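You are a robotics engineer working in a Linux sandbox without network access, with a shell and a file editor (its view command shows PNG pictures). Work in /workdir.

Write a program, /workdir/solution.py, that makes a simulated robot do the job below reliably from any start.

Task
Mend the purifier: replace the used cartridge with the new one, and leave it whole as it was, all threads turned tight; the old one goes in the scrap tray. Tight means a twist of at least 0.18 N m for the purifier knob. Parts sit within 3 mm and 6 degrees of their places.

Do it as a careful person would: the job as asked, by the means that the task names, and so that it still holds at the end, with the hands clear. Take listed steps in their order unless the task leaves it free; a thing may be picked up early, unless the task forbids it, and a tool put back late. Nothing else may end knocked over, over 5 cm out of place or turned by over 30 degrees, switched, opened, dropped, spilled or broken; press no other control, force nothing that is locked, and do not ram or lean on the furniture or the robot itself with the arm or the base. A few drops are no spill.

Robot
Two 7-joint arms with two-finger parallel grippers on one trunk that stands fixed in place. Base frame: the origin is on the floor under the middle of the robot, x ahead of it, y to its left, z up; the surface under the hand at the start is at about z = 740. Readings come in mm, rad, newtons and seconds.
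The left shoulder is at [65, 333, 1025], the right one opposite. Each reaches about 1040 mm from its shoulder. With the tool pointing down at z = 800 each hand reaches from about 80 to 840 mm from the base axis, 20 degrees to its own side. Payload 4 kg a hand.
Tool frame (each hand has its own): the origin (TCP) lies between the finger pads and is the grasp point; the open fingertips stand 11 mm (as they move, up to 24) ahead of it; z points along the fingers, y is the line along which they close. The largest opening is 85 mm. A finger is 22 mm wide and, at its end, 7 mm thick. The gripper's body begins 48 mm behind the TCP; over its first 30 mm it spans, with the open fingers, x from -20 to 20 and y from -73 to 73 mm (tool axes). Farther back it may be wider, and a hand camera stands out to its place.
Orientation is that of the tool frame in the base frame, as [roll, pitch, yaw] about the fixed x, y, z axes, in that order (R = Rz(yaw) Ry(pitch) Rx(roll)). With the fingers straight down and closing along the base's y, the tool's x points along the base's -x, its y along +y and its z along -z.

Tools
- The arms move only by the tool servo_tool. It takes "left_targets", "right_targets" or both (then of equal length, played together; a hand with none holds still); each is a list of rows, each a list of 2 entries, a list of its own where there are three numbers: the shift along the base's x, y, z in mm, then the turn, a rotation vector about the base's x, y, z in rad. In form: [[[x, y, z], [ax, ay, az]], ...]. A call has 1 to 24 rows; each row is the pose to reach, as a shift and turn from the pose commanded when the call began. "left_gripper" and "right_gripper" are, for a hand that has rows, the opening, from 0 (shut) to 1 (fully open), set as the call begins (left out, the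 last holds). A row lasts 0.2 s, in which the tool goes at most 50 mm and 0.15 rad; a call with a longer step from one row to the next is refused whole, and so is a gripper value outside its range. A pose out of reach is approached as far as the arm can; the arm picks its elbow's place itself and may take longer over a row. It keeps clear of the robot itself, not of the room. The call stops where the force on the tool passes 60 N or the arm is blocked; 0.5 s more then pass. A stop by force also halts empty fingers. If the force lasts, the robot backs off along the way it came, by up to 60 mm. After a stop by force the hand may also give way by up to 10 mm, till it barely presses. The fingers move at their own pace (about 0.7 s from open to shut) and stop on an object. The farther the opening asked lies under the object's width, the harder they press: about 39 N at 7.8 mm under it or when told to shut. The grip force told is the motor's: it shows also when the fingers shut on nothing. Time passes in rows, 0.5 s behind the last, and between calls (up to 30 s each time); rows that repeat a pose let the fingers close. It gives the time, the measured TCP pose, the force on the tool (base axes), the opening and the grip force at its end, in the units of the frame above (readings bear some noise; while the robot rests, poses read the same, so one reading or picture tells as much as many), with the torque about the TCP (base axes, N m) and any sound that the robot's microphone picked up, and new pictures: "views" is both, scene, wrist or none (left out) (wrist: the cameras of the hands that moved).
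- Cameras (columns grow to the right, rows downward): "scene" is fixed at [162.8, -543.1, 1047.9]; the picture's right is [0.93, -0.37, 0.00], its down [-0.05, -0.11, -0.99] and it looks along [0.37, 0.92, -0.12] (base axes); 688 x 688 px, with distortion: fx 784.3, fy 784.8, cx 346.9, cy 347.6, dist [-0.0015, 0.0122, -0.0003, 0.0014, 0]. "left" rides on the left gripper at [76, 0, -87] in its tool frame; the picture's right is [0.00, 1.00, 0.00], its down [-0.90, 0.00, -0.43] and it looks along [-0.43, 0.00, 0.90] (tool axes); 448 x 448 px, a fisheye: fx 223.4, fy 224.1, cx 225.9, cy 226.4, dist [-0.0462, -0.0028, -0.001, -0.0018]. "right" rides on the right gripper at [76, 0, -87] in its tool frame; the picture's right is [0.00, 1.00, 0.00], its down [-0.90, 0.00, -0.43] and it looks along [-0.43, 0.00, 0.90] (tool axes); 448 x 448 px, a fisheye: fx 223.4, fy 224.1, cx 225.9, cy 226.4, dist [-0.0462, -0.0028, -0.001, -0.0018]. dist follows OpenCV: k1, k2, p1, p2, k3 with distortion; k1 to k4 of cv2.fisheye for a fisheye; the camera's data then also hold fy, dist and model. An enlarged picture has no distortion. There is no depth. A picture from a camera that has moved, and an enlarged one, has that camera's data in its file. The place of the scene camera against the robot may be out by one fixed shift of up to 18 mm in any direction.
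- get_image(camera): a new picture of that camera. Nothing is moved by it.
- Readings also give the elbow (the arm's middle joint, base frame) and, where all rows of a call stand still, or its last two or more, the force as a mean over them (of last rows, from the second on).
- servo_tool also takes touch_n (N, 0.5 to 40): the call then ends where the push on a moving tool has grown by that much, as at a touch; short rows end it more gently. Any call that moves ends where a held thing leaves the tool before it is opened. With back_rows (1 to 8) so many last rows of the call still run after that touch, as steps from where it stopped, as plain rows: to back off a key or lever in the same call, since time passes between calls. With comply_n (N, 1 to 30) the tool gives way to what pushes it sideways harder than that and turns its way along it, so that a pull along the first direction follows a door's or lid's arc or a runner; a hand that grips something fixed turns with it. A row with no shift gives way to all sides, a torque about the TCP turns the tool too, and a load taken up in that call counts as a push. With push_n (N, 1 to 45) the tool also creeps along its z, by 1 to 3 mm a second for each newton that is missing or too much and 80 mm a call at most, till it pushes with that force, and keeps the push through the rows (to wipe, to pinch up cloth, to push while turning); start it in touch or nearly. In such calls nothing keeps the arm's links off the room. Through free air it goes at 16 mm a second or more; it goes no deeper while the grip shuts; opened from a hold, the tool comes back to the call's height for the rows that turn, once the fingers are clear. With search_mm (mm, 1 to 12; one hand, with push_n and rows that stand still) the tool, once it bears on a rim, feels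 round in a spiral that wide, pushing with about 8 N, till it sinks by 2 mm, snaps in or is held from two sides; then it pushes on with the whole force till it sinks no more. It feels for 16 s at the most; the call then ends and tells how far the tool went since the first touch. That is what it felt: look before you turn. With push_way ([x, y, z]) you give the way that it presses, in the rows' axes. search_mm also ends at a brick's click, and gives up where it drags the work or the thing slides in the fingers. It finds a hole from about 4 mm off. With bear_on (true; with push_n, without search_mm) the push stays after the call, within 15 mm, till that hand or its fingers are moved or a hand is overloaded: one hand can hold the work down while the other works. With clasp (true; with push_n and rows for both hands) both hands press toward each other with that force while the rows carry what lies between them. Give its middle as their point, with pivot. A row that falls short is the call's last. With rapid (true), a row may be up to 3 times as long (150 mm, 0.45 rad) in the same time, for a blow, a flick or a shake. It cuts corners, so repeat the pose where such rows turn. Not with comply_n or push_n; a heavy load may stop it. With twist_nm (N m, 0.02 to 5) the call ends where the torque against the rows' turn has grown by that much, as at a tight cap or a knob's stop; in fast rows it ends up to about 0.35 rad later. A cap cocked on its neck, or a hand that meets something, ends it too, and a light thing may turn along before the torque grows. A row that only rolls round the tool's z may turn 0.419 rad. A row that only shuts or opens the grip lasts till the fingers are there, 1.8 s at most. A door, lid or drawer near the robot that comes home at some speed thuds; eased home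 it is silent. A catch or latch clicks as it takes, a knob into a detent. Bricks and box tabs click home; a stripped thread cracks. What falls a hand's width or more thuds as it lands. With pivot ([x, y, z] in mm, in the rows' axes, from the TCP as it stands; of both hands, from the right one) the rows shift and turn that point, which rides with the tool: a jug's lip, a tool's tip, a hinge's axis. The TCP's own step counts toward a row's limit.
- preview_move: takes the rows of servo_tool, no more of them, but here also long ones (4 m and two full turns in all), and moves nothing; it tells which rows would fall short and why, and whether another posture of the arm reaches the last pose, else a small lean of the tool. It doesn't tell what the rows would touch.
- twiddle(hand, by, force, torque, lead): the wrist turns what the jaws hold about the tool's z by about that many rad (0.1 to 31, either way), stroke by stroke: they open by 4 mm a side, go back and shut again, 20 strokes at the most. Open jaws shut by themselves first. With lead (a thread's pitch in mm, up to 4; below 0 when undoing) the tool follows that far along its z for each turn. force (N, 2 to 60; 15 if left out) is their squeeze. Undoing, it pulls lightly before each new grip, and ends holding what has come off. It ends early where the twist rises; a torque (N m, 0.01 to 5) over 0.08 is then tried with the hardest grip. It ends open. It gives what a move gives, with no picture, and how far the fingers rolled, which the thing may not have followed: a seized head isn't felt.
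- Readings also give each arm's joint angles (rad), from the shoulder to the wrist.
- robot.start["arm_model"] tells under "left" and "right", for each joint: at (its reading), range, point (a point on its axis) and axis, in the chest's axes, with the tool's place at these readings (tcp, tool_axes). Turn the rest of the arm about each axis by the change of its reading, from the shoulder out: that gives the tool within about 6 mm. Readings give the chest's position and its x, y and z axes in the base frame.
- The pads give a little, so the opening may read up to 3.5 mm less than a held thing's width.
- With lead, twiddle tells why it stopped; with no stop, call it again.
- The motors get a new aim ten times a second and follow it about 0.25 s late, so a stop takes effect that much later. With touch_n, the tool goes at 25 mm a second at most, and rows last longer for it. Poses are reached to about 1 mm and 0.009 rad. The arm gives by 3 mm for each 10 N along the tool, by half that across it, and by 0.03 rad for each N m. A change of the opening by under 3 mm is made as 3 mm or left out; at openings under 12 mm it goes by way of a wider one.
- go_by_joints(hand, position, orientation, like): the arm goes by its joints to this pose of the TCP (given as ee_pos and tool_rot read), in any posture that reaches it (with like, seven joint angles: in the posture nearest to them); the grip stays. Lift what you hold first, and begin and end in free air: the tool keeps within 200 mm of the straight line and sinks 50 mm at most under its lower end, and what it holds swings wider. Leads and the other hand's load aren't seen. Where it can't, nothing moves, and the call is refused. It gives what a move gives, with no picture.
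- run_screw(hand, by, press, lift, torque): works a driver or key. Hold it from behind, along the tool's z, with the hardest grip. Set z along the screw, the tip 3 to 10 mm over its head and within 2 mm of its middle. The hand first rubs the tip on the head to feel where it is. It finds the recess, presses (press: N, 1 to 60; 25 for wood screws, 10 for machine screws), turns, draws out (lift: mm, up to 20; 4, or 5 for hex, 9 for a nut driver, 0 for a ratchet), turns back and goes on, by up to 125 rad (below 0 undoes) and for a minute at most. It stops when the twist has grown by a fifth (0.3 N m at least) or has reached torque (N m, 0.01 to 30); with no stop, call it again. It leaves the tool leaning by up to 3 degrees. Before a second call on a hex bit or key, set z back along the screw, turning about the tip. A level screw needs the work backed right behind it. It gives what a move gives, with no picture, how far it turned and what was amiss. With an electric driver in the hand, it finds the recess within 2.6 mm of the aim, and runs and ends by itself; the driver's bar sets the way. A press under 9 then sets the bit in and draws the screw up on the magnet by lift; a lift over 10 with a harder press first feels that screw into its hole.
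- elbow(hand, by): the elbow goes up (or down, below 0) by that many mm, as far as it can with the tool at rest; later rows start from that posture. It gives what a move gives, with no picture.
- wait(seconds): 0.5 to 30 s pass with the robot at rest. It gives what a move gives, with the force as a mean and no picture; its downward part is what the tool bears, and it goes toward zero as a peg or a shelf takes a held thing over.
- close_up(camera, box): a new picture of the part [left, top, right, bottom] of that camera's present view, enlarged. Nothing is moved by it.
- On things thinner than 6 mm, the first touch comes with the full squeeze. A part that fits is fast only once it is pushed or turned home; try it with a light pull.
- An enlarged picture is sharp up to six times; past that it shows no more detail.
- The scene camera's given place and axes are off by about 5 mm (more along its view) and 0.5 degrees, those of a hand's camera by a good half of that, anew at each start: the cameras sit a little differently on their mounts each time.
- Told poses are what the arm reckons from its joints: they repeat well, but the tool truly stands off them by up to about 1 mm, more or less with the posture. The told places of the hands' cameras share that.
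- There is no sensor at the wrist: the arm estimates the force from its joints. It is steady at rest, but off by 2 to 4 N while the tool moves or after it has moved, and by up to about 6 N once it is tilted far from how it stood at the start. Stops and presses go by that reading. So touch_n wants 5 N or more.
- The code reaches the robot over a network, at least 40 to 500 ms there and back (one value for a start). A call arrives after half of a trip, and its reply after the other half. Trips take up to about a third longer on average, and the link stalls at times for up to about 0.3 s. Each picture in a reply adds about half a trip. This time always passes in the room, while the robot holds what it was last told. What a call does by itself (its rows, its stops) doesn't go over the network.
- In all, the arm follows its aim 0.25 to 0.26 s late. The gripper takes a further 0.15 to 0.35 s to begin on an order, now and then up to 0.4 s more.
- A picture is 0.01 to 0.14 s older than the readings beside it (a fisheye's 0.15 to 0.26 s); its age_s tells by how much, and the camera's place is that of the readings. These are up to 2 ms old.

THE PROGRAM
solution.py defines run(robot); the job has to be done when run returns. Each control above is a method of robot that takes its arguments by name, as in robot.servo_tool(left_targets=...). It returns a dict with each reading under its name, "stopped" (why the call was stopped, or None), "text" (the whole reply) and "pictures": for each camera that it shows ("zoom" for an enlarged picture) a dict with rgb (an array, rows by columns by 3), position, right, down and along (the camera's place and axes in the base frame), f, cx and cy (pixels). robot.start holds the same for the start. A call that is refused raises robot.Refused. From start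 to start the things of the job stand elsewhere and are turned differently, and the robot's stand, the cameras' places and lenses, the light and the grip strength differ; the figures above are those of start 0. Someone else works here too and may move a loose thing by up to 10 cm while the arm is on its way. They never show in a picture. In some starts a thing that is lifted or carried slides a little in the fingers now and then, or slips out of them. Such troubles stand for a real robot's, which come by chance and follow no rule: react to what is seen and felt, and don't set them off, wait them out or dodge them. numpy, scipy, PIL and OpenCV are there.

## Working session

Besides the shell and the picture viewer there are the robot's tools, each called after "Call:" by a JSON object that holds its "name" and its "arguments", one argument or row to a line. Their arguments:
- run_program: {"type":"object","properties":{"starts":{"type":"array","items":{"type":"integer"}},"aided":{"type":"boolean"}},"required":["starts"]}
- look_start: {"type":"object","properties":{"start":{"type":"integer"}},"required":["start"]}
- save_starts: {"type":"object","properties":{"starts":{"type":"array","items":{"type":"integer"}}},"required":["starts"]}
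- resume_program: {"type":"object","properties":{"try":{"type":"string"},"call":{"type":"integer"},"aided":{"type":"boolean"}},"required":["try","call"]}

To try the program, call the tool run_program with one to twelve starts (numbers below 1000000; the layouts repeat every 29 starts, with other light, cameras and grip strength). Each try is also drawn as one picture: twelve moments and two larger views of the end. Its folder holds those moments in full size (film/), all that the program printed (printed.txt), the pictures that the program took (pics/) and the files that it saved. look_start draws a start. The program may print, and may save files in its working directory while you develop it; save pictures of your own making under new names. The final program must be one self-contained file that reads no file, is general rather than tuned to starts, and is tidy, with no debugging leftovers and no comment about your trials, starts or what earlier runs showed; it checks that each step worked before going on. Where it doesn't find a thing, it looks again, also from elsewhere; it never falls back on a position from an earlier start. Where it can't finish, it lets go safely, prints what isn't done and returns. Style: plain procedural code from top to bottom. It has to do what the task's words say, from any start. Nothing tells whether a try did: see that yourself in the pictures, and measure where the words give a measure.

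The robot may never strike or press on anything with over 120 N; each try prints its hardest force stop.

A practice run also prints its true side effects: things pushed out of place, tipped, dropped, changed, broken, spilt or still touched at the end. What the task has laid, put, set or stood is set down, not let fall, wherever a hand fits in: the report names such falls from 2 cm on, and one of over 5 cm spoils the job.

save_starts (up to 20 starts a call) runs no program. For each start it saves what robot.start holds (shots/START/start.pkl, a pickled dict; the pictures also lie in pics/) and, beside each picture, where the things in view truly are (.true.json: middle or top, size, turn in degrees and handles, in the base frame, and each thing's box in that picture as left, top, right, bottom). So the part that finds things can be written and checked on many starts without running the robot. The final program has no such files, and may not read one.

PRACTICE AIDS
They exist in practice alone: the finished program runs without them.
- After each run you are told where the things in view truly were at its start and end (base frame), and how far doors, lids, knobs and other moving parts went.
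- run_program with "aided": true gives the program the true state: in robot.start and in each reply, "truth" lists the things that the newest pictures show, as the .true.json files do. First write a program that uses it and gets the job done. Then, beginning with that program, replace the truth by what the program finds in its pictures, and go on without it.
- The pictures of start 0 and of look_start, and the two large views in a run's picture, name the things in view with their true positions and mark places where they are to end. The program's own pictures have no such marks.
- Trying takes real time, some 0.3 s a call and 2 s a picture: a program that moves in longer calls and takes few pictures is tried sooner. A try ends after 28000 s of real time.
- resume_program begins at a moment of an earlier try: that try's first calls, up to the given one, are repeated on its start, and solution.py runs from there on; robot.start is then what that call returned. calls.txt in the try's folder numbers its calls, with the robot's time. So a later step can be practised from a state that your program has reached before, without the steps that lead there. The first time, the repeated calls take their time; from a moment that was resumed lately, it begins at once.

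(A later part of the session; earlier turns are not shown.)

Call:
{"name": "run_program", "arguments": {
  "starts": [262,263,264,265,266,267,268,269,270,271,272,273],
  "aided": false
}}

```text
start 262: the program ran to its end; ended at 790 s after 290 calls; force stops 0; side effects: none; picture: runs/068_start262/film.png
truly, at the start (base frame, mm): purifier foot middle [433.0, 45.0, 808.0], turned -78.0 degrees; new cartridge middle [564.0, 280.0, 780.0], turned -88.0 degrees; purifier housing middle [416.0, 50.0, 813.0], turned -78.0 degrees; purifier knob middle [416.0, 50.0, 876.0], turned -78.0 degrees; scrap tray top [517.0, 376.0, 744.0], turned 30.0 degrees; scrap tray middle [517.0, 376.0, 755.0], turned 30.0 degrees; leaflet middle [715.0, 193.0, 873.0], turned -89.0 degrees; water basin middle [397.0, -115.0, 760.0], turned -90.0 degrees; water pump middle [347.0, -245.0, 766.0], turned -90.0 degrees; battery middle [507.0, -210.0, 765.0], turned -90.0 degrees; battery cover middle [442.0, -245.0, 755.0], turned -90.0 degrees; noodle strainer middle [569.0, -115.0, 761.0], turned -90.0 degrees
truly, at the end (base frame, mm): purifier foot middle [433.0, 45.0, 808.0], turned -78.0 degrees; purifier housing middle [416.0, 51.0, 813.0], turned -78.0 degrees; purifier knob middle [416.0, 50.0, 876.0], turned -162.0 degrees; used cartridge middle [518.0, 378.0, 784.0], turned -23.0 degrees; scrap tray top [517.0, 376.0, 744.0], turned 30.0 degrees; scrap tray middle [517.0, 376.0, 755.0], turned 30.0 degrees; leaflet middle [715.0, 193.0, 873.0], turned -89.0 degrees; battery cover middle [442.0, -245.0, 755.0], turned -90.0 degrees; water pump middle [347.0, -245.0, 766.0], turned -90.0 degrees; battery middle [507.0, -280.0, 765.0],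 turned -90.0 degrees; battery middle [507.0, -210.0, 765.0], turned -90.0 degrees; water basin middle [397.0, -115.0, 760.0], turned -90.0 degrees; pump spout middle [578.0, -287.0, 753.0], turned 80.0 degrees; dipping cup middle [582.0, -218.0, 762.0], turned -90.0 degrees
Setback: the new cartridge doesn't show between the fingers
Done: the new cartridge is in, the knob is tight and the used cartridge is in the tray.

start 263: the program ran to its end; ended at 865 s after 264 calls; force stops 0; side effects: none; picture: runs/068_start263/film.png
truly, at the start (base frame, mm): purifier foot middle [449.0, 67.0, 808.0], turned -139.0 degrees; new cartridge middle [599.0, 251.0, 780.0], turned -100.0 degrees; purifier housing middle [446.0, 84.0, 813.0], turned -139.0 degrees; purifier knob middle [445.0, 84.0, 876.0], turned -139.0 degrees; scrap tray top [440.0, 375.0, 744.0], turned -18.0 degrees; scrap tray middle [440.0, 375.0, 755.0], turned -18.0 degrees; water basin middle [397.0, -115.0, 760.0], turned -90.0 degrees; battery middle [507.0, -210.0, 765.0], turned -90.0 degrees; noodle strainer middle [569.0, -115.0, 761.0], turned -90.0 degrees; battery cover middle [442.0, -245.0, 755.0], turned -90.0 degrees; dipping cup middle [582.0, -218.0, 762.0], turned -90.0 degrees; battery middle [507.0, -280.0, 765.0], turned -90.0 degrees; water pump middle [347.0, -245.0, 766.0], turned -90.0 degrees; pump spout middle [578.0, -287.0, 753.0], turned 80.0 degrees; leaflet middle [751.0, 132.0, 873.0], turned -87.0 degrees
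truly, at the end (base frame, mm): purifier foot middle [450.0, 67.0, 808.0], turned -139.0 degrees; purifier housing middle [446.0, 84.0, 813.0], turned -162.0 degrees; purifier knob middle [446.0, 84.0, 876.0], turned -100.0 degrees; used cartridge middle [441.0, 376.0, 784.0], turned -99.0 degrees; scrap tray top [440.0, 375.0, 744.0], turned -18.0 degrees; scrap tray middle [440.0, 375.0, 755.0], turned -18.0 degrees; battery cover middle [442.0, -245.0, 755.0], turned -90.0 degrees; water pump middle [347.0, -245.0, 766.0], turned -90.0 degrees; battery middle [507.0, -280.0, 765.0], turned -90.0 degrees; battery middle [507.0, -210.0, 765.0], turned -90.0 degrees; water basin middle [397.0, -115.0, 760.0], turned -90.0 degrees; pump spout middle [578.0, -287.0, 753.0], turned 80.0 degrees; dipping cup middle [582.0, -218.0, 762.0], turned -90.0 degrees
Done: the new cartridge is in, the knob is tight and the used cartridge is in the tray.

start 264: the program ran to its end; ended at 812 s after 267 calls; force stops 0; side effects: none; picture: runs/068_start264/film.png
truly, at the start (base frame, mm): purifier foot middle [492.0, 92.0, 808.0], turned -122.0 degrees; new cartridge middle [555.0, 211.0, 780.0], turned -108.0 degrees; purifier housing middle [483.0, 107.0, 813.0], turned -122.0 degrees; purifier knob middle [483.0, 107.0, 876.0], turned -122.0 degrees; scrap tray top [465.0, 377.0, 744.0], turned -71.0 degrees; water basin middle [497.0, -115.0, 760.0], turned -90.0 degrees; water pump middle [447.0, -245.0, 766.0], turned -90.0 degrees; scrap tray middle [465.0, 377.0, 755.0], turned -71.0 degrees; battery cover middle [542.0, -245.0, 755.0], turned -90.0 degrees; battery middle [607.0, -210.0, 765.0], turned -90.0 degrees; noodle strainer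 middle [669.0, -115.0, 761.0], turned -90.0 degrees; battery middle [607.0, -280.0, 765.0], turned -90.0 degrees; dipping cup middle [682.0, -218.0, 762.0], turned -90.0 degrees; pump spout middle [678.0, -287.0, 753.0], turned 80.0 degrees
truly, at the end (base frame, mm): purifier foot middle [492.0, 92.0, 808.0], turned -122.0 degrees; purifier housing middle [483.0, 108.0, 813.0], turned -122.0 degrees; purifier knob middle [483.0, 107.0, 876.0], turned 111.0 degrees; used cartridge middle [465.0, 379.0, 784.0], turned -87.0 degrees; scrap tray top [465.0, 377.0, 744.0], turned -71.0 degrees; scrap tray middle [465.0, 377.0, 755.0], turned -71.0 degrees; water pump middle [447.0, -245.0, 766.0], turned -90.0 degrees; battery cover middle [542.0, -245.0, 755.0], turned -90.0 degrees; battery middle [607.0, -280.0, 765.0], turned -90.0 degrees; water basin middle [497.0, -115.0, 760.0], turned -90.0 degrees; battery middle [607.0, -210.0, 765.0], turned -90.0 degrees
Done: the new cartridge is in, the knob is tight and the used cartridge is in the tray.

start 265: the program ran to its end; ended at 840 s after 260 calls; force stops 0; side effects: none; picture: runs/068_start265/film.png
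truly, at the start (base frame, mm): purifier foot middle [695.0, 92.0, 808.0], turned -95.0 degrees; new cartridge middle [696.0, 339.0, 780.0], turned -86.0 degrees; purifier housing middle [680.0, 101.0, 813.0], turned -95.0 degrees; purifier knob middle [680.0, 101.0, 876.0], turned -95.0 degrees; scrap tray top [545.0, 388.0, 744.0], turned -12.0 degrees; water pump middle [497.0, -195.0, 766.0], turned -90.0 degrees; water basin middle [547.0, -65.0, 760.0], turned -90.0 degrees; battery cover middle [592.0, -195.0, 755.0], turned -90.0 degrees; battery middle [657.0, -160.0, 765.0], turned -90.0 degrees; scrap tray middle [545.0, 388.0, 755.0], turned -12.0 degrees; battery middle [657.0, -230.0, 765.0], turned -90.0 degrees; noodle strainer middle [719.0, -65.0, 761.0], turned -90.0 degrees; dipping cup middle [732.0, -168.0, 762.0], turned -90.0 degrees; pump spout middle [728.0, -237.0, 753.0], turned 80.0 degrees
truly, at the end (base frame, mm): purifier foot middle [695.0, 92.0, 808.0], turned -95.0 degrees; purifier housing middle [680.0, 101.0, 813.0], turned -49.0 degrees; purifier knob middle [680.0, 101.0, 876.0], turned -55.0 degrees; used cartridge middle [546.0, 389.0, 784.0], turned -85.0 degrees; scrap tray top [545.0, 388.0, 744.0], turned -12.0 degrees; scrap tray middle [545.0, 388.0, 755.0], turned -12.0 degrees; water pump middle [497.0, -195.0, 766.0], turned -90.0 degrees; battery cover middle [592.0, -195.0, 755.0], turned -90.0 degrees
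Done: the new cartridge is in, the knob is tight and the used cartridge is in the tray.

start 266: the program ran to its end; ended at 824 s after 287 calls; force stops 0; side effects: none; picture: runs/068_start266/film.png
truly, at the start (base frame, mm): purifier foot middle [507.0, 63.0, 808.0], turned -115.0 degrees; new cartridge middle [627.0, 210.0, 780.0], turned -83.0 degrees; purifier housing middle [496.0, 76.0, 813.0], turned -115.0 degrees; purifier knob middle [496.0, 76.0, 876.0], turned -115.0 degrees; scrap tray top [457.0, 274.0, 744.0], turned -51.0 degrees; scrap tray middle [457.0, 274.0, 755.0], turned -51.0 degrees; water basin middle [547.0, -115.0, 760.0], turned -90.0 degrees; water pump middle [497.0, -245.0, 766.0], turned -90.0 degrees; battery cover middle [592.0, -245.0, 755.0], turned -90.0 degrees; battery middle [657.0, -210.0, 765.0], turned -90.0 degrees; battery middle [657.0, -280.0, 765.0], turned -90.0 degrees; noodle strainer middle [719.0, -115.0, 761.0], turned -90.0 degrees; leaflet middle [803.0, 255.0, 873.0], turned -89.0 degrees; dipping cup middle [732.0, -218.0, 762.0], turned -90.0 degrees
truly, at the end (base frame, mm): purifier foot middle [507.0, 63.0, 808.0], turned -115.0 degrees; purifier housing middle [496.0, 77.0, 813.0], turned -105.0 degrees; purifier knob middle [496.0, 76.0, 876.0], turned 52.0 degrees; used cartridge middle [457.0, 275.0, 784.0], turned -92.0 degrees; scrap tray top [457.0, 274.0, 744.0], turned -51.0 degrees; scrap tray middle [457.0, 274.0, 755.0], turned -51.0 degrees; water pump middle [497.0, -245.0, 766.0], turned -90.0 degrees; battery cover middle [592.0, -245.0, 755.0], turned -90.0 degrees; leaflet middle [803.0, 255.0, 873.0], turned -89.0 degrees; water basin middle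 [547.0, -115.0, 760.0], turned -90.0 degrees
Setback: the seal ring doesn't show between the fingers
Done: the new cartridge is in, the knob is tight and the used cartridge is in the tray.

start 267: the program ran to its end; ended at 733 s after 263 calls; force stops 0; side effects: none; picture: runs/068_start267/film.png
truly, at the start (base frame, mm): purifier foot middle [484.0, 31.0, 808.0], turned -95.0 degrees; new cartridge middle [527.0, 290.0, 780.0], turned -90.0 degrees; purifier housing middle [469.0, 40.0, 813.0], turned -95.0 degrees; purifier knob middle [469.0, 40.0, 876.0], turned -95.0 degrees; scrap tray top [384.0, 284.0, 744.0], turned 129.0 degrees; scrap tray middle [384.0, 284.0, 755.0], turned 129.0 degrees; leaflet middle [738.0, 233.0, 873.0], turned -95.0 degrees; water basin middle [397.0, -115.0, 760.0], turned -90.0 degrees; battery middle [507.0, -210.0, 765.0], turned -90.0 degrees; water pump middle [347.0, -245.0, 766.0], turned -90.0 degrees; battery cover middle [442.0, -245.0, 755.0], turned -90.0 degrees; noodle strainer middle [569.0, -115.0, 761.0], turned -90.0 degrees
truly, at the end (base frame, mm): purifier foot middle [484.0, 31.0, 808.0], turned -95.0 degrees; purifier housing middle [469.0, 40.0, 813.0], turned -90.0 degrees; purifier knob middle [469.0, 40.0, 876.0], turned 141.0 degrees; used cartridge middle [385.0, 284.0, 784.0], turned -55.0 degrees; scrap tray top [384.0, 284.0, 744.0], turned 129.0 degrees; scrap tray middle [384.0, 284.0, 755.0], turned 129.0 degrees; battery cover middle [442.0, -245.0, 755.0], turned -90.0 degrees; water pump middle [347.0, -245.0, 766.0], turned -90.0 degrees; battery middle [507.0, -280.0, 765.0], turned -90.0 degrees; battery middle [507.0, -210.0, 765.0], turned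 -90.0 degrees; water basin middle [397.0, -115.0, 760.0], turned -90.0 degrees; pump spout middle [578.0, -286.0, 753.0], turned 80.0 degrees; dipping cup middle [582.0, -218.0, 762.0], turned -90.0 degrees; leaflet middle [738.0, 233.0, 873.0], turned -95.0 degrees
Done: the new cartridge is in, the knob is tight and the used cartridge is in the tray.

start 268: the program ran to its end; ended at 761 s after 256 calls; force stops 0; side effects: none; picture: runs/068_start268/film.png
truly, at the start (base frame, mm): purifier foot middle [572.0, 161.0, 808.0], turned -45.0 degrees; new cartridge middle [718.0, 382.0, 780.0], turned -95.0 degrees; purifier housing middle [556.0, 155.0, 813.0], turned -45.0 degrees; purifier knob middle [556.0, 155.0, 876.0], turned -45.0 degrees; scrap tray top [694.0, 488.0, 744.0], turned 148.0 degrees; water basin middle [547.0, -15.0, 760.0], turned -90.0 degrees; water pump middle [497.0, -145.0, 766.0], turned -90.0 degrees; battery cover middle [592.0, -145.0, 755.0], turned -90.0 degrees; battery middle [657.0, -110.0, 765.0], turned -90.0 degrees; battery middle [657.0, -180.0, 765.0], turned -90.0 degrees
truly, at the end (base frame, mm): purifier foot middle [572.0, 161.0, 808.0], turned -45.0 degrees; purifier housing middle [556.0, 155.0, 813.0], turned -46.0 degrees; purifier knob middle [556.0, 156.0, 876.0], turned -135.0 degrees; used cartridge middle [696.0, 489.0, 784.0], turned -62.0 degrees; scrap tray top [694.0, 488.0, 744.0], turned 148.0 degrees; scrap tray middle [694.0, 488.0, 755.0], turned 148.0 degrees; leaflet middle [906.0, 288.0, 873.0], turned -90.0 degrees; water pump middle [497.0, -145.0, 766.0], turned -90.0 degrees; battery cover middle [592.0, -145.0, 755.0], turned -90.0 degrees
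Done: the new cartridge is in, the knob is tight and the used cartridge is in the tray.

start 269: the program ran to its end; ended at 771 s after 266 calls; force stops 0; side effects: none; picture: runs/068_start269/film.png
truly, at the start (base frame, mm): purifier foot middle [626.0, 101.0, 808.0], turned -123.0 degrees; new cartridge middle [699.0, 240.0, 780.0], turned -119.0 degrees; purifier housing middle [618.0, 116.0, 813.0], turned -123.0 degrees; purifier knob middle [618.0, 116.0, 876.0], turned -123.0 degrees; scrap tray top [573.0, 346.0, 744.0], turned 143.0 degrees; scrap tray middle [573.0, 346.0, 755.0], turned 143.0 degrees; water basin middle [597.0, -115.0, 760.0], turned -90.0 degrees; water pump middle [547.0, -245.0, 766.0], turned -90.0 degrees
truly, at the end (base frame, mm): purifier foot middle [626.0, 101.0, 808.0], turned -123.0 degrees; purifier housing middle [617.0, 116.0, 813.0], turned -123.0 degrees; purifier knob middle [618.0, 116.0, 876.0], turned -68.0 degrees; used cartridge middle [573.0, 345.0, 784.0], turned -101.0 degrees; scrap tray top [573.0, 346.0, 744.0], turned 143.0 degrees; scrap tray middle [573.0, 346.0, 755.0], turned 143.0 degrees; water pump middle [547.0, -245.0, 766.0], turned -90.0 degrees; battery cover middle [642.0, -245.0, 755.0], turned -90.0 degrees
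Done: the new cartridge is in, the knob is tight and the used cartridge is in the tray.

start 270: the program ran to its end; ended at 884 s after 314 calls; force stops 0; side effects: none; picture: runs/068_start270/film.png
truly, at the start (base frame, mm): purifier foot middle [470.0, 113.0, 808.0], turned -108.0 degrees; new cartridge middle [617.0, 217.0, 780.0], turned -111.0 degrees; purifier housing middle [458.0, 125.0, 813.0], turned -108.0 degrees; purifier knob middle [458.0, 125.0, 876.0], turned -108.0 degrees; scrap tray top [430.0, 354.0, 744.0], turned -64.0 degrees; water basin middle [447.0, -65.0, 760.0], turned -90.0 degrees; scrap tray middle [430.0, 354.0, 755.0], turned -64.0 degrees; water pump middle [397.0, -195.0, 766.0], turned -90.0 degrees; battery cover middle [492.0, -195.0, 755.0], turned -90.0 degrees; battery middle [557.0, -160.0, 765.0], turned -90.0 degrees; noodle strainer middle [619.0, -65.0, 761.0], turned -90.0 degrees; battery middle [557.0, -230.0, 765.0], turned -90.0 degrees; dipping cup middle [632.0, -168.0, 762.0], turned -90.0 degrees; leaflet middle [761.0, 215.0, 873.0], turned -91.0 degrees
truly, at the end (base frame, mm): purifier foot middle [470.0, 113.0, 808.0], turned -108.0 degrees; purifier housing middle [458.0, 126.0, 813.0], turned -85.0 degrees; purifier knob middle [458.0, 125.0, 876.0], turned -43.0 degrees; used cartridge middle [430.0, 355.0, 784.0], turned -72.0 degrees; scrap tray top [430.0, 354.0, 744.0], turned -64.0 degrees; scrap tray middle [430.0, 354.0, 755.0], turned -64.0 degrees; water pump middle [397.0, -195.0, 766.0], turned -90.0 degrees; battery cover middle [492.0, -195.0, 755.0], turned -90.0 degrees; battery middle [557.0, -230.0, 765.0], turned -90.0 degrees; battery middle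 [557.0, -160.0, 765.0], turned -90.0 degrees; leaflet middle [761.0, 215.0, 873.0], turned -91.0 degrees; water basin middle [447.0, -65.0, 760.0], turned -90.0 degrees; pump spout middle [628.0, -237.0, 753.0], turned 80.0 degrees
Setback: the new cartridge slipped out of the fingers
Setback: the new cartridge doesn't show between the fingers
Done: the new cartridge is in, the knob is tight and the used cartridge is in the tray.

start 271: the program ran to its end; ended at 1006 s after 374 calls; force stops 0; side effects: none; picture: runs/068_start271/film.png
truly, at the start (base frame, mm): purifier foot middle [602.0, 101.0, 808.0], turned -123.0 degrees; new cartridge middle [730.0, 190.0, 780.0], turned -108.0 degrees; purifier housing middle [593.0, 116.0, 813.0], turned -123.0 degrees; purifier knob middle [593.0, 116.0, 876.0], turned -123.0 degrees; scrap tray top [591.0, 372.0, 744.0], turned -82.0 degrees; scrap tray middle [591.0, 372.0, 755.0], turned -82.0 degrees; water basin middle [547.0, -115.0, 760.0], turned -90.0 degrees; water pump middle [497.0, -245.0, 766.0], turned -90.0 degrees
truly, at the end (base frame, mm): purifier foot middle [602.0, 101.0, 808.0], turned -123.0 degrees; purifier housing middle [594.0, 117.0, 813.0], turned -124.0 degrees; purifier knob middle [593.0, 116.0, 876.0], turned -176.0 degrees; used cartridge middle [592.0, 374.0, 784.0], turned -97.0 degrees; scrap tray top [592.0, 372.0, 744.0], turned -82.0 degrees; scrap tray middle [592.0, 372.0, 755.0], turned -82.0 degrees; water pump middle [497.0, -245.0, 766.0], turned -90.0 degrees; battery cover middle [592.0, -245.0, 755.0], turned -90.0 degrees; leaflet middle [913.0, 233.0, 873.0], turned -86.0 degrees; water basin middle [547.0, -115.0, 760.0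], turned -90.0 degrees
Setback: the new cartridge slipped out of the fingers
Done: the new cartridge is in, the knob is tight and the used cartridge is in the tray.

start 272: the program ran to its end; ended at 818 s after 282 calls; force stops 0; side effects: none; picture: runs/068_start272/film.png
truly, at the start (base frame, mm): purifier foot middle [626.0, 182.0, 808.0], turned -89.0 degrees; new cartridge middle [617.0, 307.0, 780.0], turned -77.0 degrees; purifier housing middle [610.0, 190.0, 813.0], turned -89.0 degrees; purifier knob middle [610.0, 190.0, 876.0], turned -89.0 degrees; scrap tray top [587.0, 431.0, 744.0], turned -100.0 degrees; scrap tray middle [587.0, 431.0, 755.0], turned -100.0 degrees; water pump middle [547.0, -145.0, 766.0], turned -90.0 degrees; water basin middle [597.0, -15.0, 760.0], turned -90.0 degrees; battery cover middle [642.0, -145.0, 755.0], turned -90.0 degrees
truly, at the end (base frame, mm): purifier foot middle [626.0, 182.0, 808.0], turned -89.0 degrees; purifier housing middle [610.0, 190.0, 813.0], turned -77.0 degrees; purifier knob middle [610.0, 190.0, 876.0], turned 22.0 degrees; used cartridge middle [588.0, 433.0, 784.0], turned -64.0 degrees; scrap tray top [588.0, 431.0, 744.0], turned -100.0 degrees; scrap tray middle [588.0, 431.0, 755.0], turned -100.0 degrees; leaflet middle [898.0, 284.0, 873.0], turned -77.0 degrees; water pump middle [547.0, -145.0, 766.0], turned -90.0 degrees
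Setback: the housing doesn't show between the fingers
Done: the new cartridge is in, the knob is tight and the used cartridge is in the tray.

start 273: the program ran to its end; ended at 837 s after 269 calls; force stops 0; side effects: none; picture: runs/068_start273/film.png
truly, at the start (base frame, mm): purifier foot middle [578.0, 82.0, 808.0], turned -108.0 degrees; new cartridge middle [715.0, 279.0, 780.0], turned -98.0 degrees; purifier housing middle [566.0, 94.0, 813.0], turned -108.0 degrees; purifier knob middle [566.0, 94.0, 876.0], turned -108.0 degrees; scrap tray top [574.0, 281.0, 744.0], turned 141.0 degrees; scrap tray middle [574.0, 281.0, 755.0], turned 141.0 degrees; water basin middle [597.0, -115.0, 760.0], turned -90.0 degrees; water pump middle [547.0, -245.0, 766.0], turned -90.0 degrees
truly, at the end (base frame, mm): purifier foot middle [578.0, 82.0, 808.0], turned -108.0 degrees; purifier housing middle [566.0, 94.0, 813.0], turned -97.0 degrees; purifier knob middle [566.0, 94.0, 876.0], turned -38.0 degrees; used cartridge middle [576.0, 282.0, 784.0], turned -88.0 degrees; scrap tray top [574.0, 281.0, 744.0], turned 141.0 degrees; scrap tray middle [574.0, 281.0, 755.0], turned 141.0 degrees; water pump middle [547.0, -245.0, 766.0], turned -90.0 degrees; battery cover middle [642.0, -245.0, 755.0], turned -90.0 degrees
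Done: the new cartridge is in, the knob is tight and the used cartridge is in the tray.
```

Call:
{"name": "run_program", "arguments": {
  "starts": [274,275,276,277,278],
  "aided": false
}}

```text
start 274: the program ran to its end; ended at 842 s after 292 calls; force stops 0; side effects: none; picture: runs/069_start274/film.png
truly, at the start (base frame, mm): purifier foot middle [503.0, 92.0, 808.0], turned -139.0 degrees; new cartridge middle [687.0, 273.0, 780.0], turned -105.0 degrees; purifier housing middle [499.0, 109.0, 813.0], turned -139.0 degrees; purifier knob middle [499.0, 109.0, 876.0], turned -139.0 degrees; scrap tray top [522.0, 348.0, 744.0], turned 129.0 degrees; water basin middle [497.0, -115.0, 760.0], turned -90.0 degrees; scrap tray middle [522.0, 348.0, 755.0], turned 129.0 degrees; water pump middle [447.0, -245.0, 766.0], turned -90.0 degrees; battery cover middle [542.0, -245.0, 755.0], turned -90.0 degrees; battery middle [607.0, -210.0, 765.0], turned -90.0 degrees; noodle strainer middle [669.0, -115.0, 761.0], turned -90.0 degrees
truly, at the end (base frame, mm): purifier foot middle [503.0, 92.0, 808.0], turned -139.0 degrees; purifier housing middle [500.0, 109.0, 813.0], turned -139.0 degrees; purifier knob middle [499.0, 109.0, 876.0], turned -62.0 degrees; used cartridge middle [523.0, 349.0, 784.0], turned -104.0 degrees; scrap tray top [522.0, 348.0, 744.0], turned 129.0 degrees; scrap tray middle [522.0, 348.0, 755.0], turned 129.0 degrees; water pump middle [447.0, -245.0, 766.0], turned -90.0 degrees; battery cover middle [542.0, -245.0, 755.0], turned -90.0 degrees; leaflet middle [841.0, 233.0, 873.0], turned -93.0 degrees; battery middle [607.0, -280.0, 765.0], turned -90.0 degrees; water basin middle [497.0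, -115.0, 760.0], turned -90.0 degrees; battery middle [607.0, -210.0, 765.0], turned -90.0 degrees
Setback: the knob doesn't show between the fingers
Done: the new cartridge is in, the knob is tight and the used cartridge is in the tray.

start 275: the program ran to its end; ended at 771 s after 257 calls; force stops 0; side effects: none; picture: runs/069_start275/film.png
truly, at the start (base frame, mm): purifier foot middle [559.0, 178.0, 808.0], turned -121.0 degrees; new cartridge middle [736.0, 383.0, 780.0], turned -104.0 degrees; purifier housing middle [550.0, 193.0, 813.0], turned -121.0 degrees; purifier knob middle [550.0, 193.0, 876.0], turned -121.0 degrees; scrap tray top [622.0, 431.0, 744.0], turned 173.0 degrees; water pump middle [547.0, -145.0, 766.0], turned -90.0 degrees; scrap tray middle [622.0, 431.0, 755.0], turned 173.0 degrees; water basin middle [597.0, -15.0, 760.0], turned -90.0 degrees
truly, at the end (base frame, mm): purifier foot middle [559.0, 178.0, 808.0], turned -121.0 degrees; purifier housing middle [550.0, 194.0, 813.0], turned -149.0 degrees; purifier knob middle [550.0, 193.0, 876.0], turned -70.0 degrees; used cartridge middle [624.0, 432.0, 784.0], turned -95.0 degrees; scrap tray top [622.0, 431.0, 744.0], turned 173.0 degrees; scrap tray middle [622.0, 431.0, 755.0], turned 173.0 degrees; leaflet middle [945.0, 316.0, 873.0], turned -91.0 degrees; water pump middle [547.0, -145.0, 766.0], turned -90.0 degrees
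Done: the new cartridge is in, the knob is tight and the used cartridge is in the tray.

start 276: the program ran to its end; ended at 785 s after 266 calls; force stops 0; side effects: none; picture: runs/069_start276/film.png
truly, at the start (base frame, mm): purifier foot middle [432.0, 84.0, 808.0], turned -127.0 degrees; new cartridge middle [613.0, 226.0, 780.0], turned -88.0 degrees; purifier housing middle [425.0, 99.0, 813.0], turned -127.0 degrees; purifier knob middle [425.0, 99.0, 876.0], turned -127.0 degrees; scrap tray top [455.0, 340.0, 744.0], turned -77.0 degrees; scrap tray middle [455.0, 340.0, 755.0], turned -77.0 degrees; water basin middle [497.0, -115.0, 760.0], turned -90.0 degrees; water pump middle [447.0, -245.0, 766.0], turned -90.0 degrees; battery cover middle [542.0, -245.0, 755.0], turned -90.0 degrees; battery middle [607.0, -210.0, 765.0], turned -90.0 degrees; noodle strainer middle [669.0, -115.0, 761.0], turned -90.0 degrees; battery middle [607.0, -280.0, 765.0], turned -90.0 degrees; dipping cup middle [682.0, -218.0, 762.0], turned -90.0 degrees; leaflet middle [800.0, 243.0, 873.0], turned -94.0 degrees
truly, at the end (base frame, mm): purifier foot middle [432.0, 84.0, 808.0], turned -127.0 degrees; purifier housing middle [425.0, 100.0, 813.0], turned -133.0 degrees; purifier knob middle [425.0, 100.0, 876.0], turned 111.0 degrees; used cartridge middle [455.0, 341.0, 784.0], turned -93.0 degrees; scrap tray top [455.0, 340.0, 744.0], turned -77.0 degrees; scrap tray middle [455.0, 340.0, 755.0], turned -77.0 degrees; water pump middle [447.0, -245.0, 766.0], turned -90.0 degrees; battery cover middle [542.0, -245.0, 755.0], turned -90.0 degrees; battery middle [607.0, -280.0, 765.0], turned -90.0 degrees; water basin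 middle [497.0, -115.0, 760.0], turned -90.0 degrees; battery middle [607.0, -210.0, 765.0], turned -90.0 degrees; leaflet middle [800.0, 243.0, 873.0], turned -94.0 degrees
Done: the new cartridge is in, the knob is tight and the used cartridge is in the tray.

start 277: the program ran to its end; ended at 1176 s after 453 calls; force stops 0; side effects: none; picture: runs/069_start277/film.png
truly, at the start (base frame, mm): purifier foot middle [577.0, 61.0, 808.0], turned -101.0 degrees; new cartridge middle [718.0, 325.0, 780.0], turned -87.0 degrees; purifier housing middle [564.0, 72.0, 813.0], turned -101.0 degrees; purifier knob middle [564.0, 72.0, 876.0], turned -101.0 degrees; scrap tray top [518.0, 348.0, 744.0], turned -68.0 degrees; scrap tray middle [518.0, 348.0, 755.0], turned -68.0 degrees; water basin middle [547.0, -115.0, 760.0], turned -90.0 degrees; water pump middle [497.0, -245.0, 766.0], turned -90.0 degrees; battery cover middle [592.0, -245.0, 755.0], turned -90.0 degrees; battery middle [657.0, -210.0, 765.0], turned -90.0 degrees; battery middle [657.0, -280.0, 765.0], turned -90.0 degrees; noodle strainer middle [719.0, -115.0, 761.0], turned -90.0 degrees; dipping cup middle [732.0, -218.0, 762.0], turned -90.0 degrees
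truly, at the end (base frame, mm): purifier foot middle [577.0, 61.0, 808.0], turned -101.0 degrees; purifier housing middle [564.0, 72.0, 813.0], turned -96.0 degrees; purifier knob middle [564.0, 72.0, 876.0], turned -76.0 degrees; used cartridge middle [519.0, 349.0, 784.0], turned -117.0 degrees; scrap tray top [518.0, 348.0, 744.0], turned -68.0 degrees; scrap tray middle [518.0, 348.0, 755.0], turned -68.0 degrees; water pump middle [497.0, -245.0, 766.0], turned -90.0 degrees; battery cover middle [592.0, -245.0, 755.0], turned -90.0 degrees; leaflet middle [858.0, 211.0, 873.0], turned -89.0 degrees; water basin middle [547.0, -115.0, 760.0], turned -90.0 degrees
Setback: the knob slipped out of the fingers
Setback: the knob slipped out of the fingers
Setback: the housing slipped out of the fingers
Done: the new cartridge is in, the knob is tight and the used cartridge is in the tray.

start 278: the program ran to its end; ended at 846 s after 265 calls; force stops 0; side effects: none; picture: runs/069_start278/film.png
truly, at the start (base frame, mm): purifier foot middle [508.0, 91.0, 808.0], turned -136.0 degrees; new cartridge middle [750.0, 226.0, 780.0], turned -110.0 degrees; purifier housing middle [503.0, 107.0, 813.0], turned -136.0 degrees; purifier knob middle [503.0, 107.0, 876.0], turned -136.0 degrees; scrap tray top [703.0, 382.0, 744.0], turned 86.0 degrees; water basin middle [547.0, -115.0, 760.0], turned -90.0 degrees; water pump middle [497.0, -245.0, 766.0], turned -90.0 degrees; battery cover middle [592.0, -245.0, 755.0], turned -90.0 degrees; battery middle [657.0, -210.0, 765.0], turned -90.0 degrees
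truly, at the end (base frame, mm): purifier foot middle [508.0, 91.0, 808.0], turned -136.0 degrees; purifier housing middle [503.0, 108.0, 813.0], turned -73.0 degrees; purifier knob middle [503.0, 107.0, 876.0], turned -92.0 degrees; used cartridge middle [702.0, 384.0, 784.0], turned -103.0 degrees; scrap tray top [703.0, 382.0, 744.0], turned 86.0 degrees; scrap tray middle [703.0, 382.0, 755.0], turned 86.0 degrees; leaflet middle [924.0, 216.0, 873.0], turned -90.0 degrees; water pump middle [497.0, -245.0, 766.0], turned -90.0 degrees; battery cover middle [592.0, -245.0, 755.0], turned -90.0 degrees; water basin middle [547.0, -115.0, 760.0], turned -90.0 degrees
Done: the new cartridge is in, the knob is tight and the used cartridge is in the tray.
```

View /workdir/runs/068_start271/film.png

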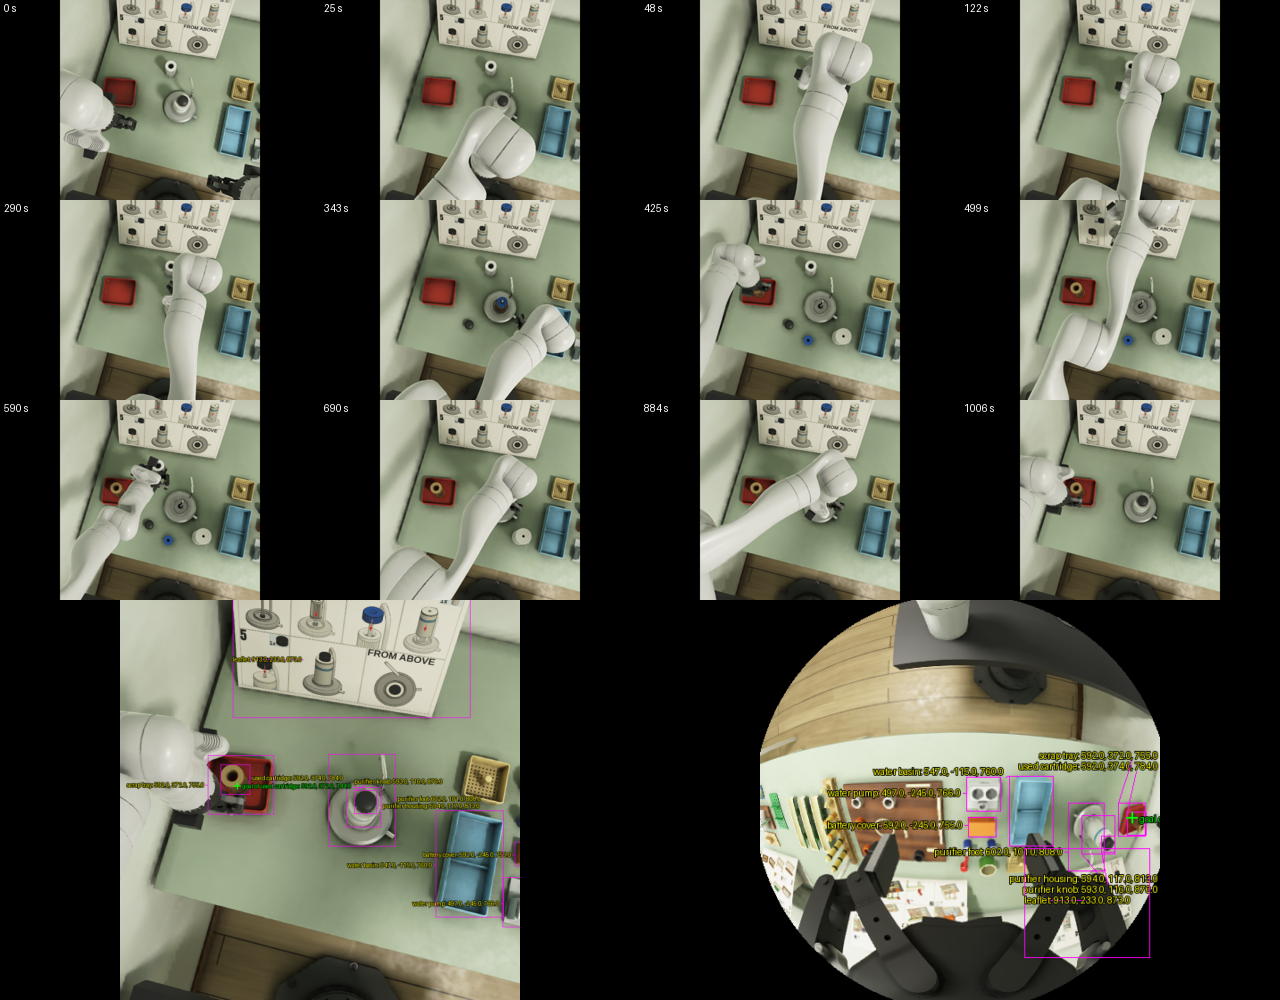

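View /workdir/runs/069_start277/film.png

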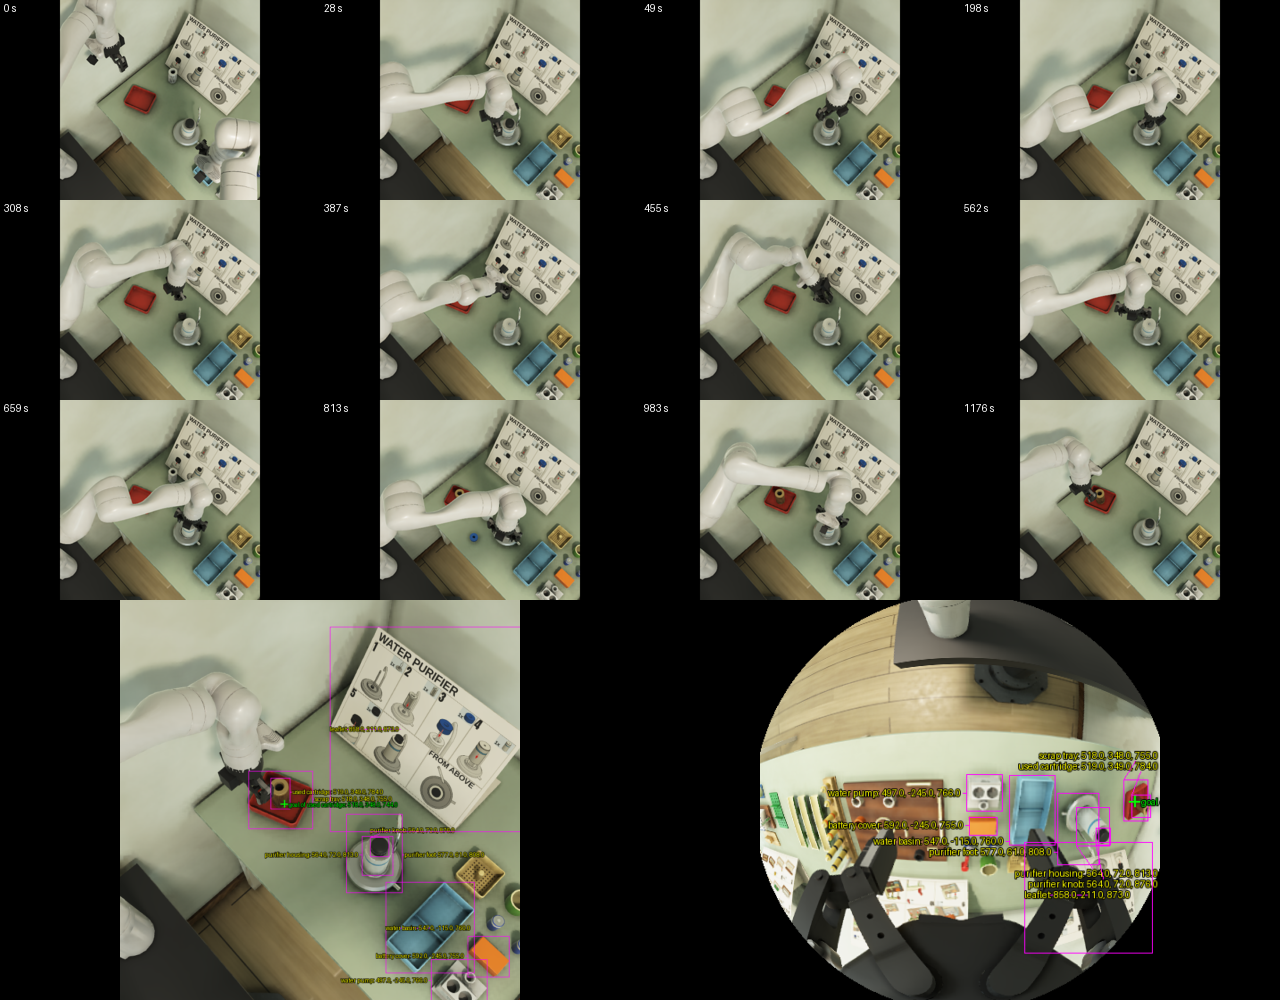

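```bash
cd /workdir; for d in runs/067_start250 runs/068_start262 runs/069_start278; do cmp solution.py $d/solution.py && echo same; done; grep -c . /dev/null; grep -h Setback runs/06[789]_start*/printed.txt | sort | uniq -c; grep -l slipped runs/06[789]_start*/printed.txt | wc -l; grep -l '^Done' runs/06[789]_start*/printed.txt | wc -l
```

```text
same
same
same
0
      1 Setback: the fingers met something over the housing
      1 Setback: the housing doesn't show between the fingers
      1 Setback: the housing slipped out of the fingers
      1 Setback: the knob doesn't show between the fingers
      2 Setback: the knob slipped out of the fingers
      3 Setback: the new cartridge doesn't show between the fingers
      3 Setback: the new cartridge slipped out of the fingers
      2 Setback: the seal ring doesn't show between the fingers
      1 Setback: the seal ring slipped out of the fingers
5
29
```

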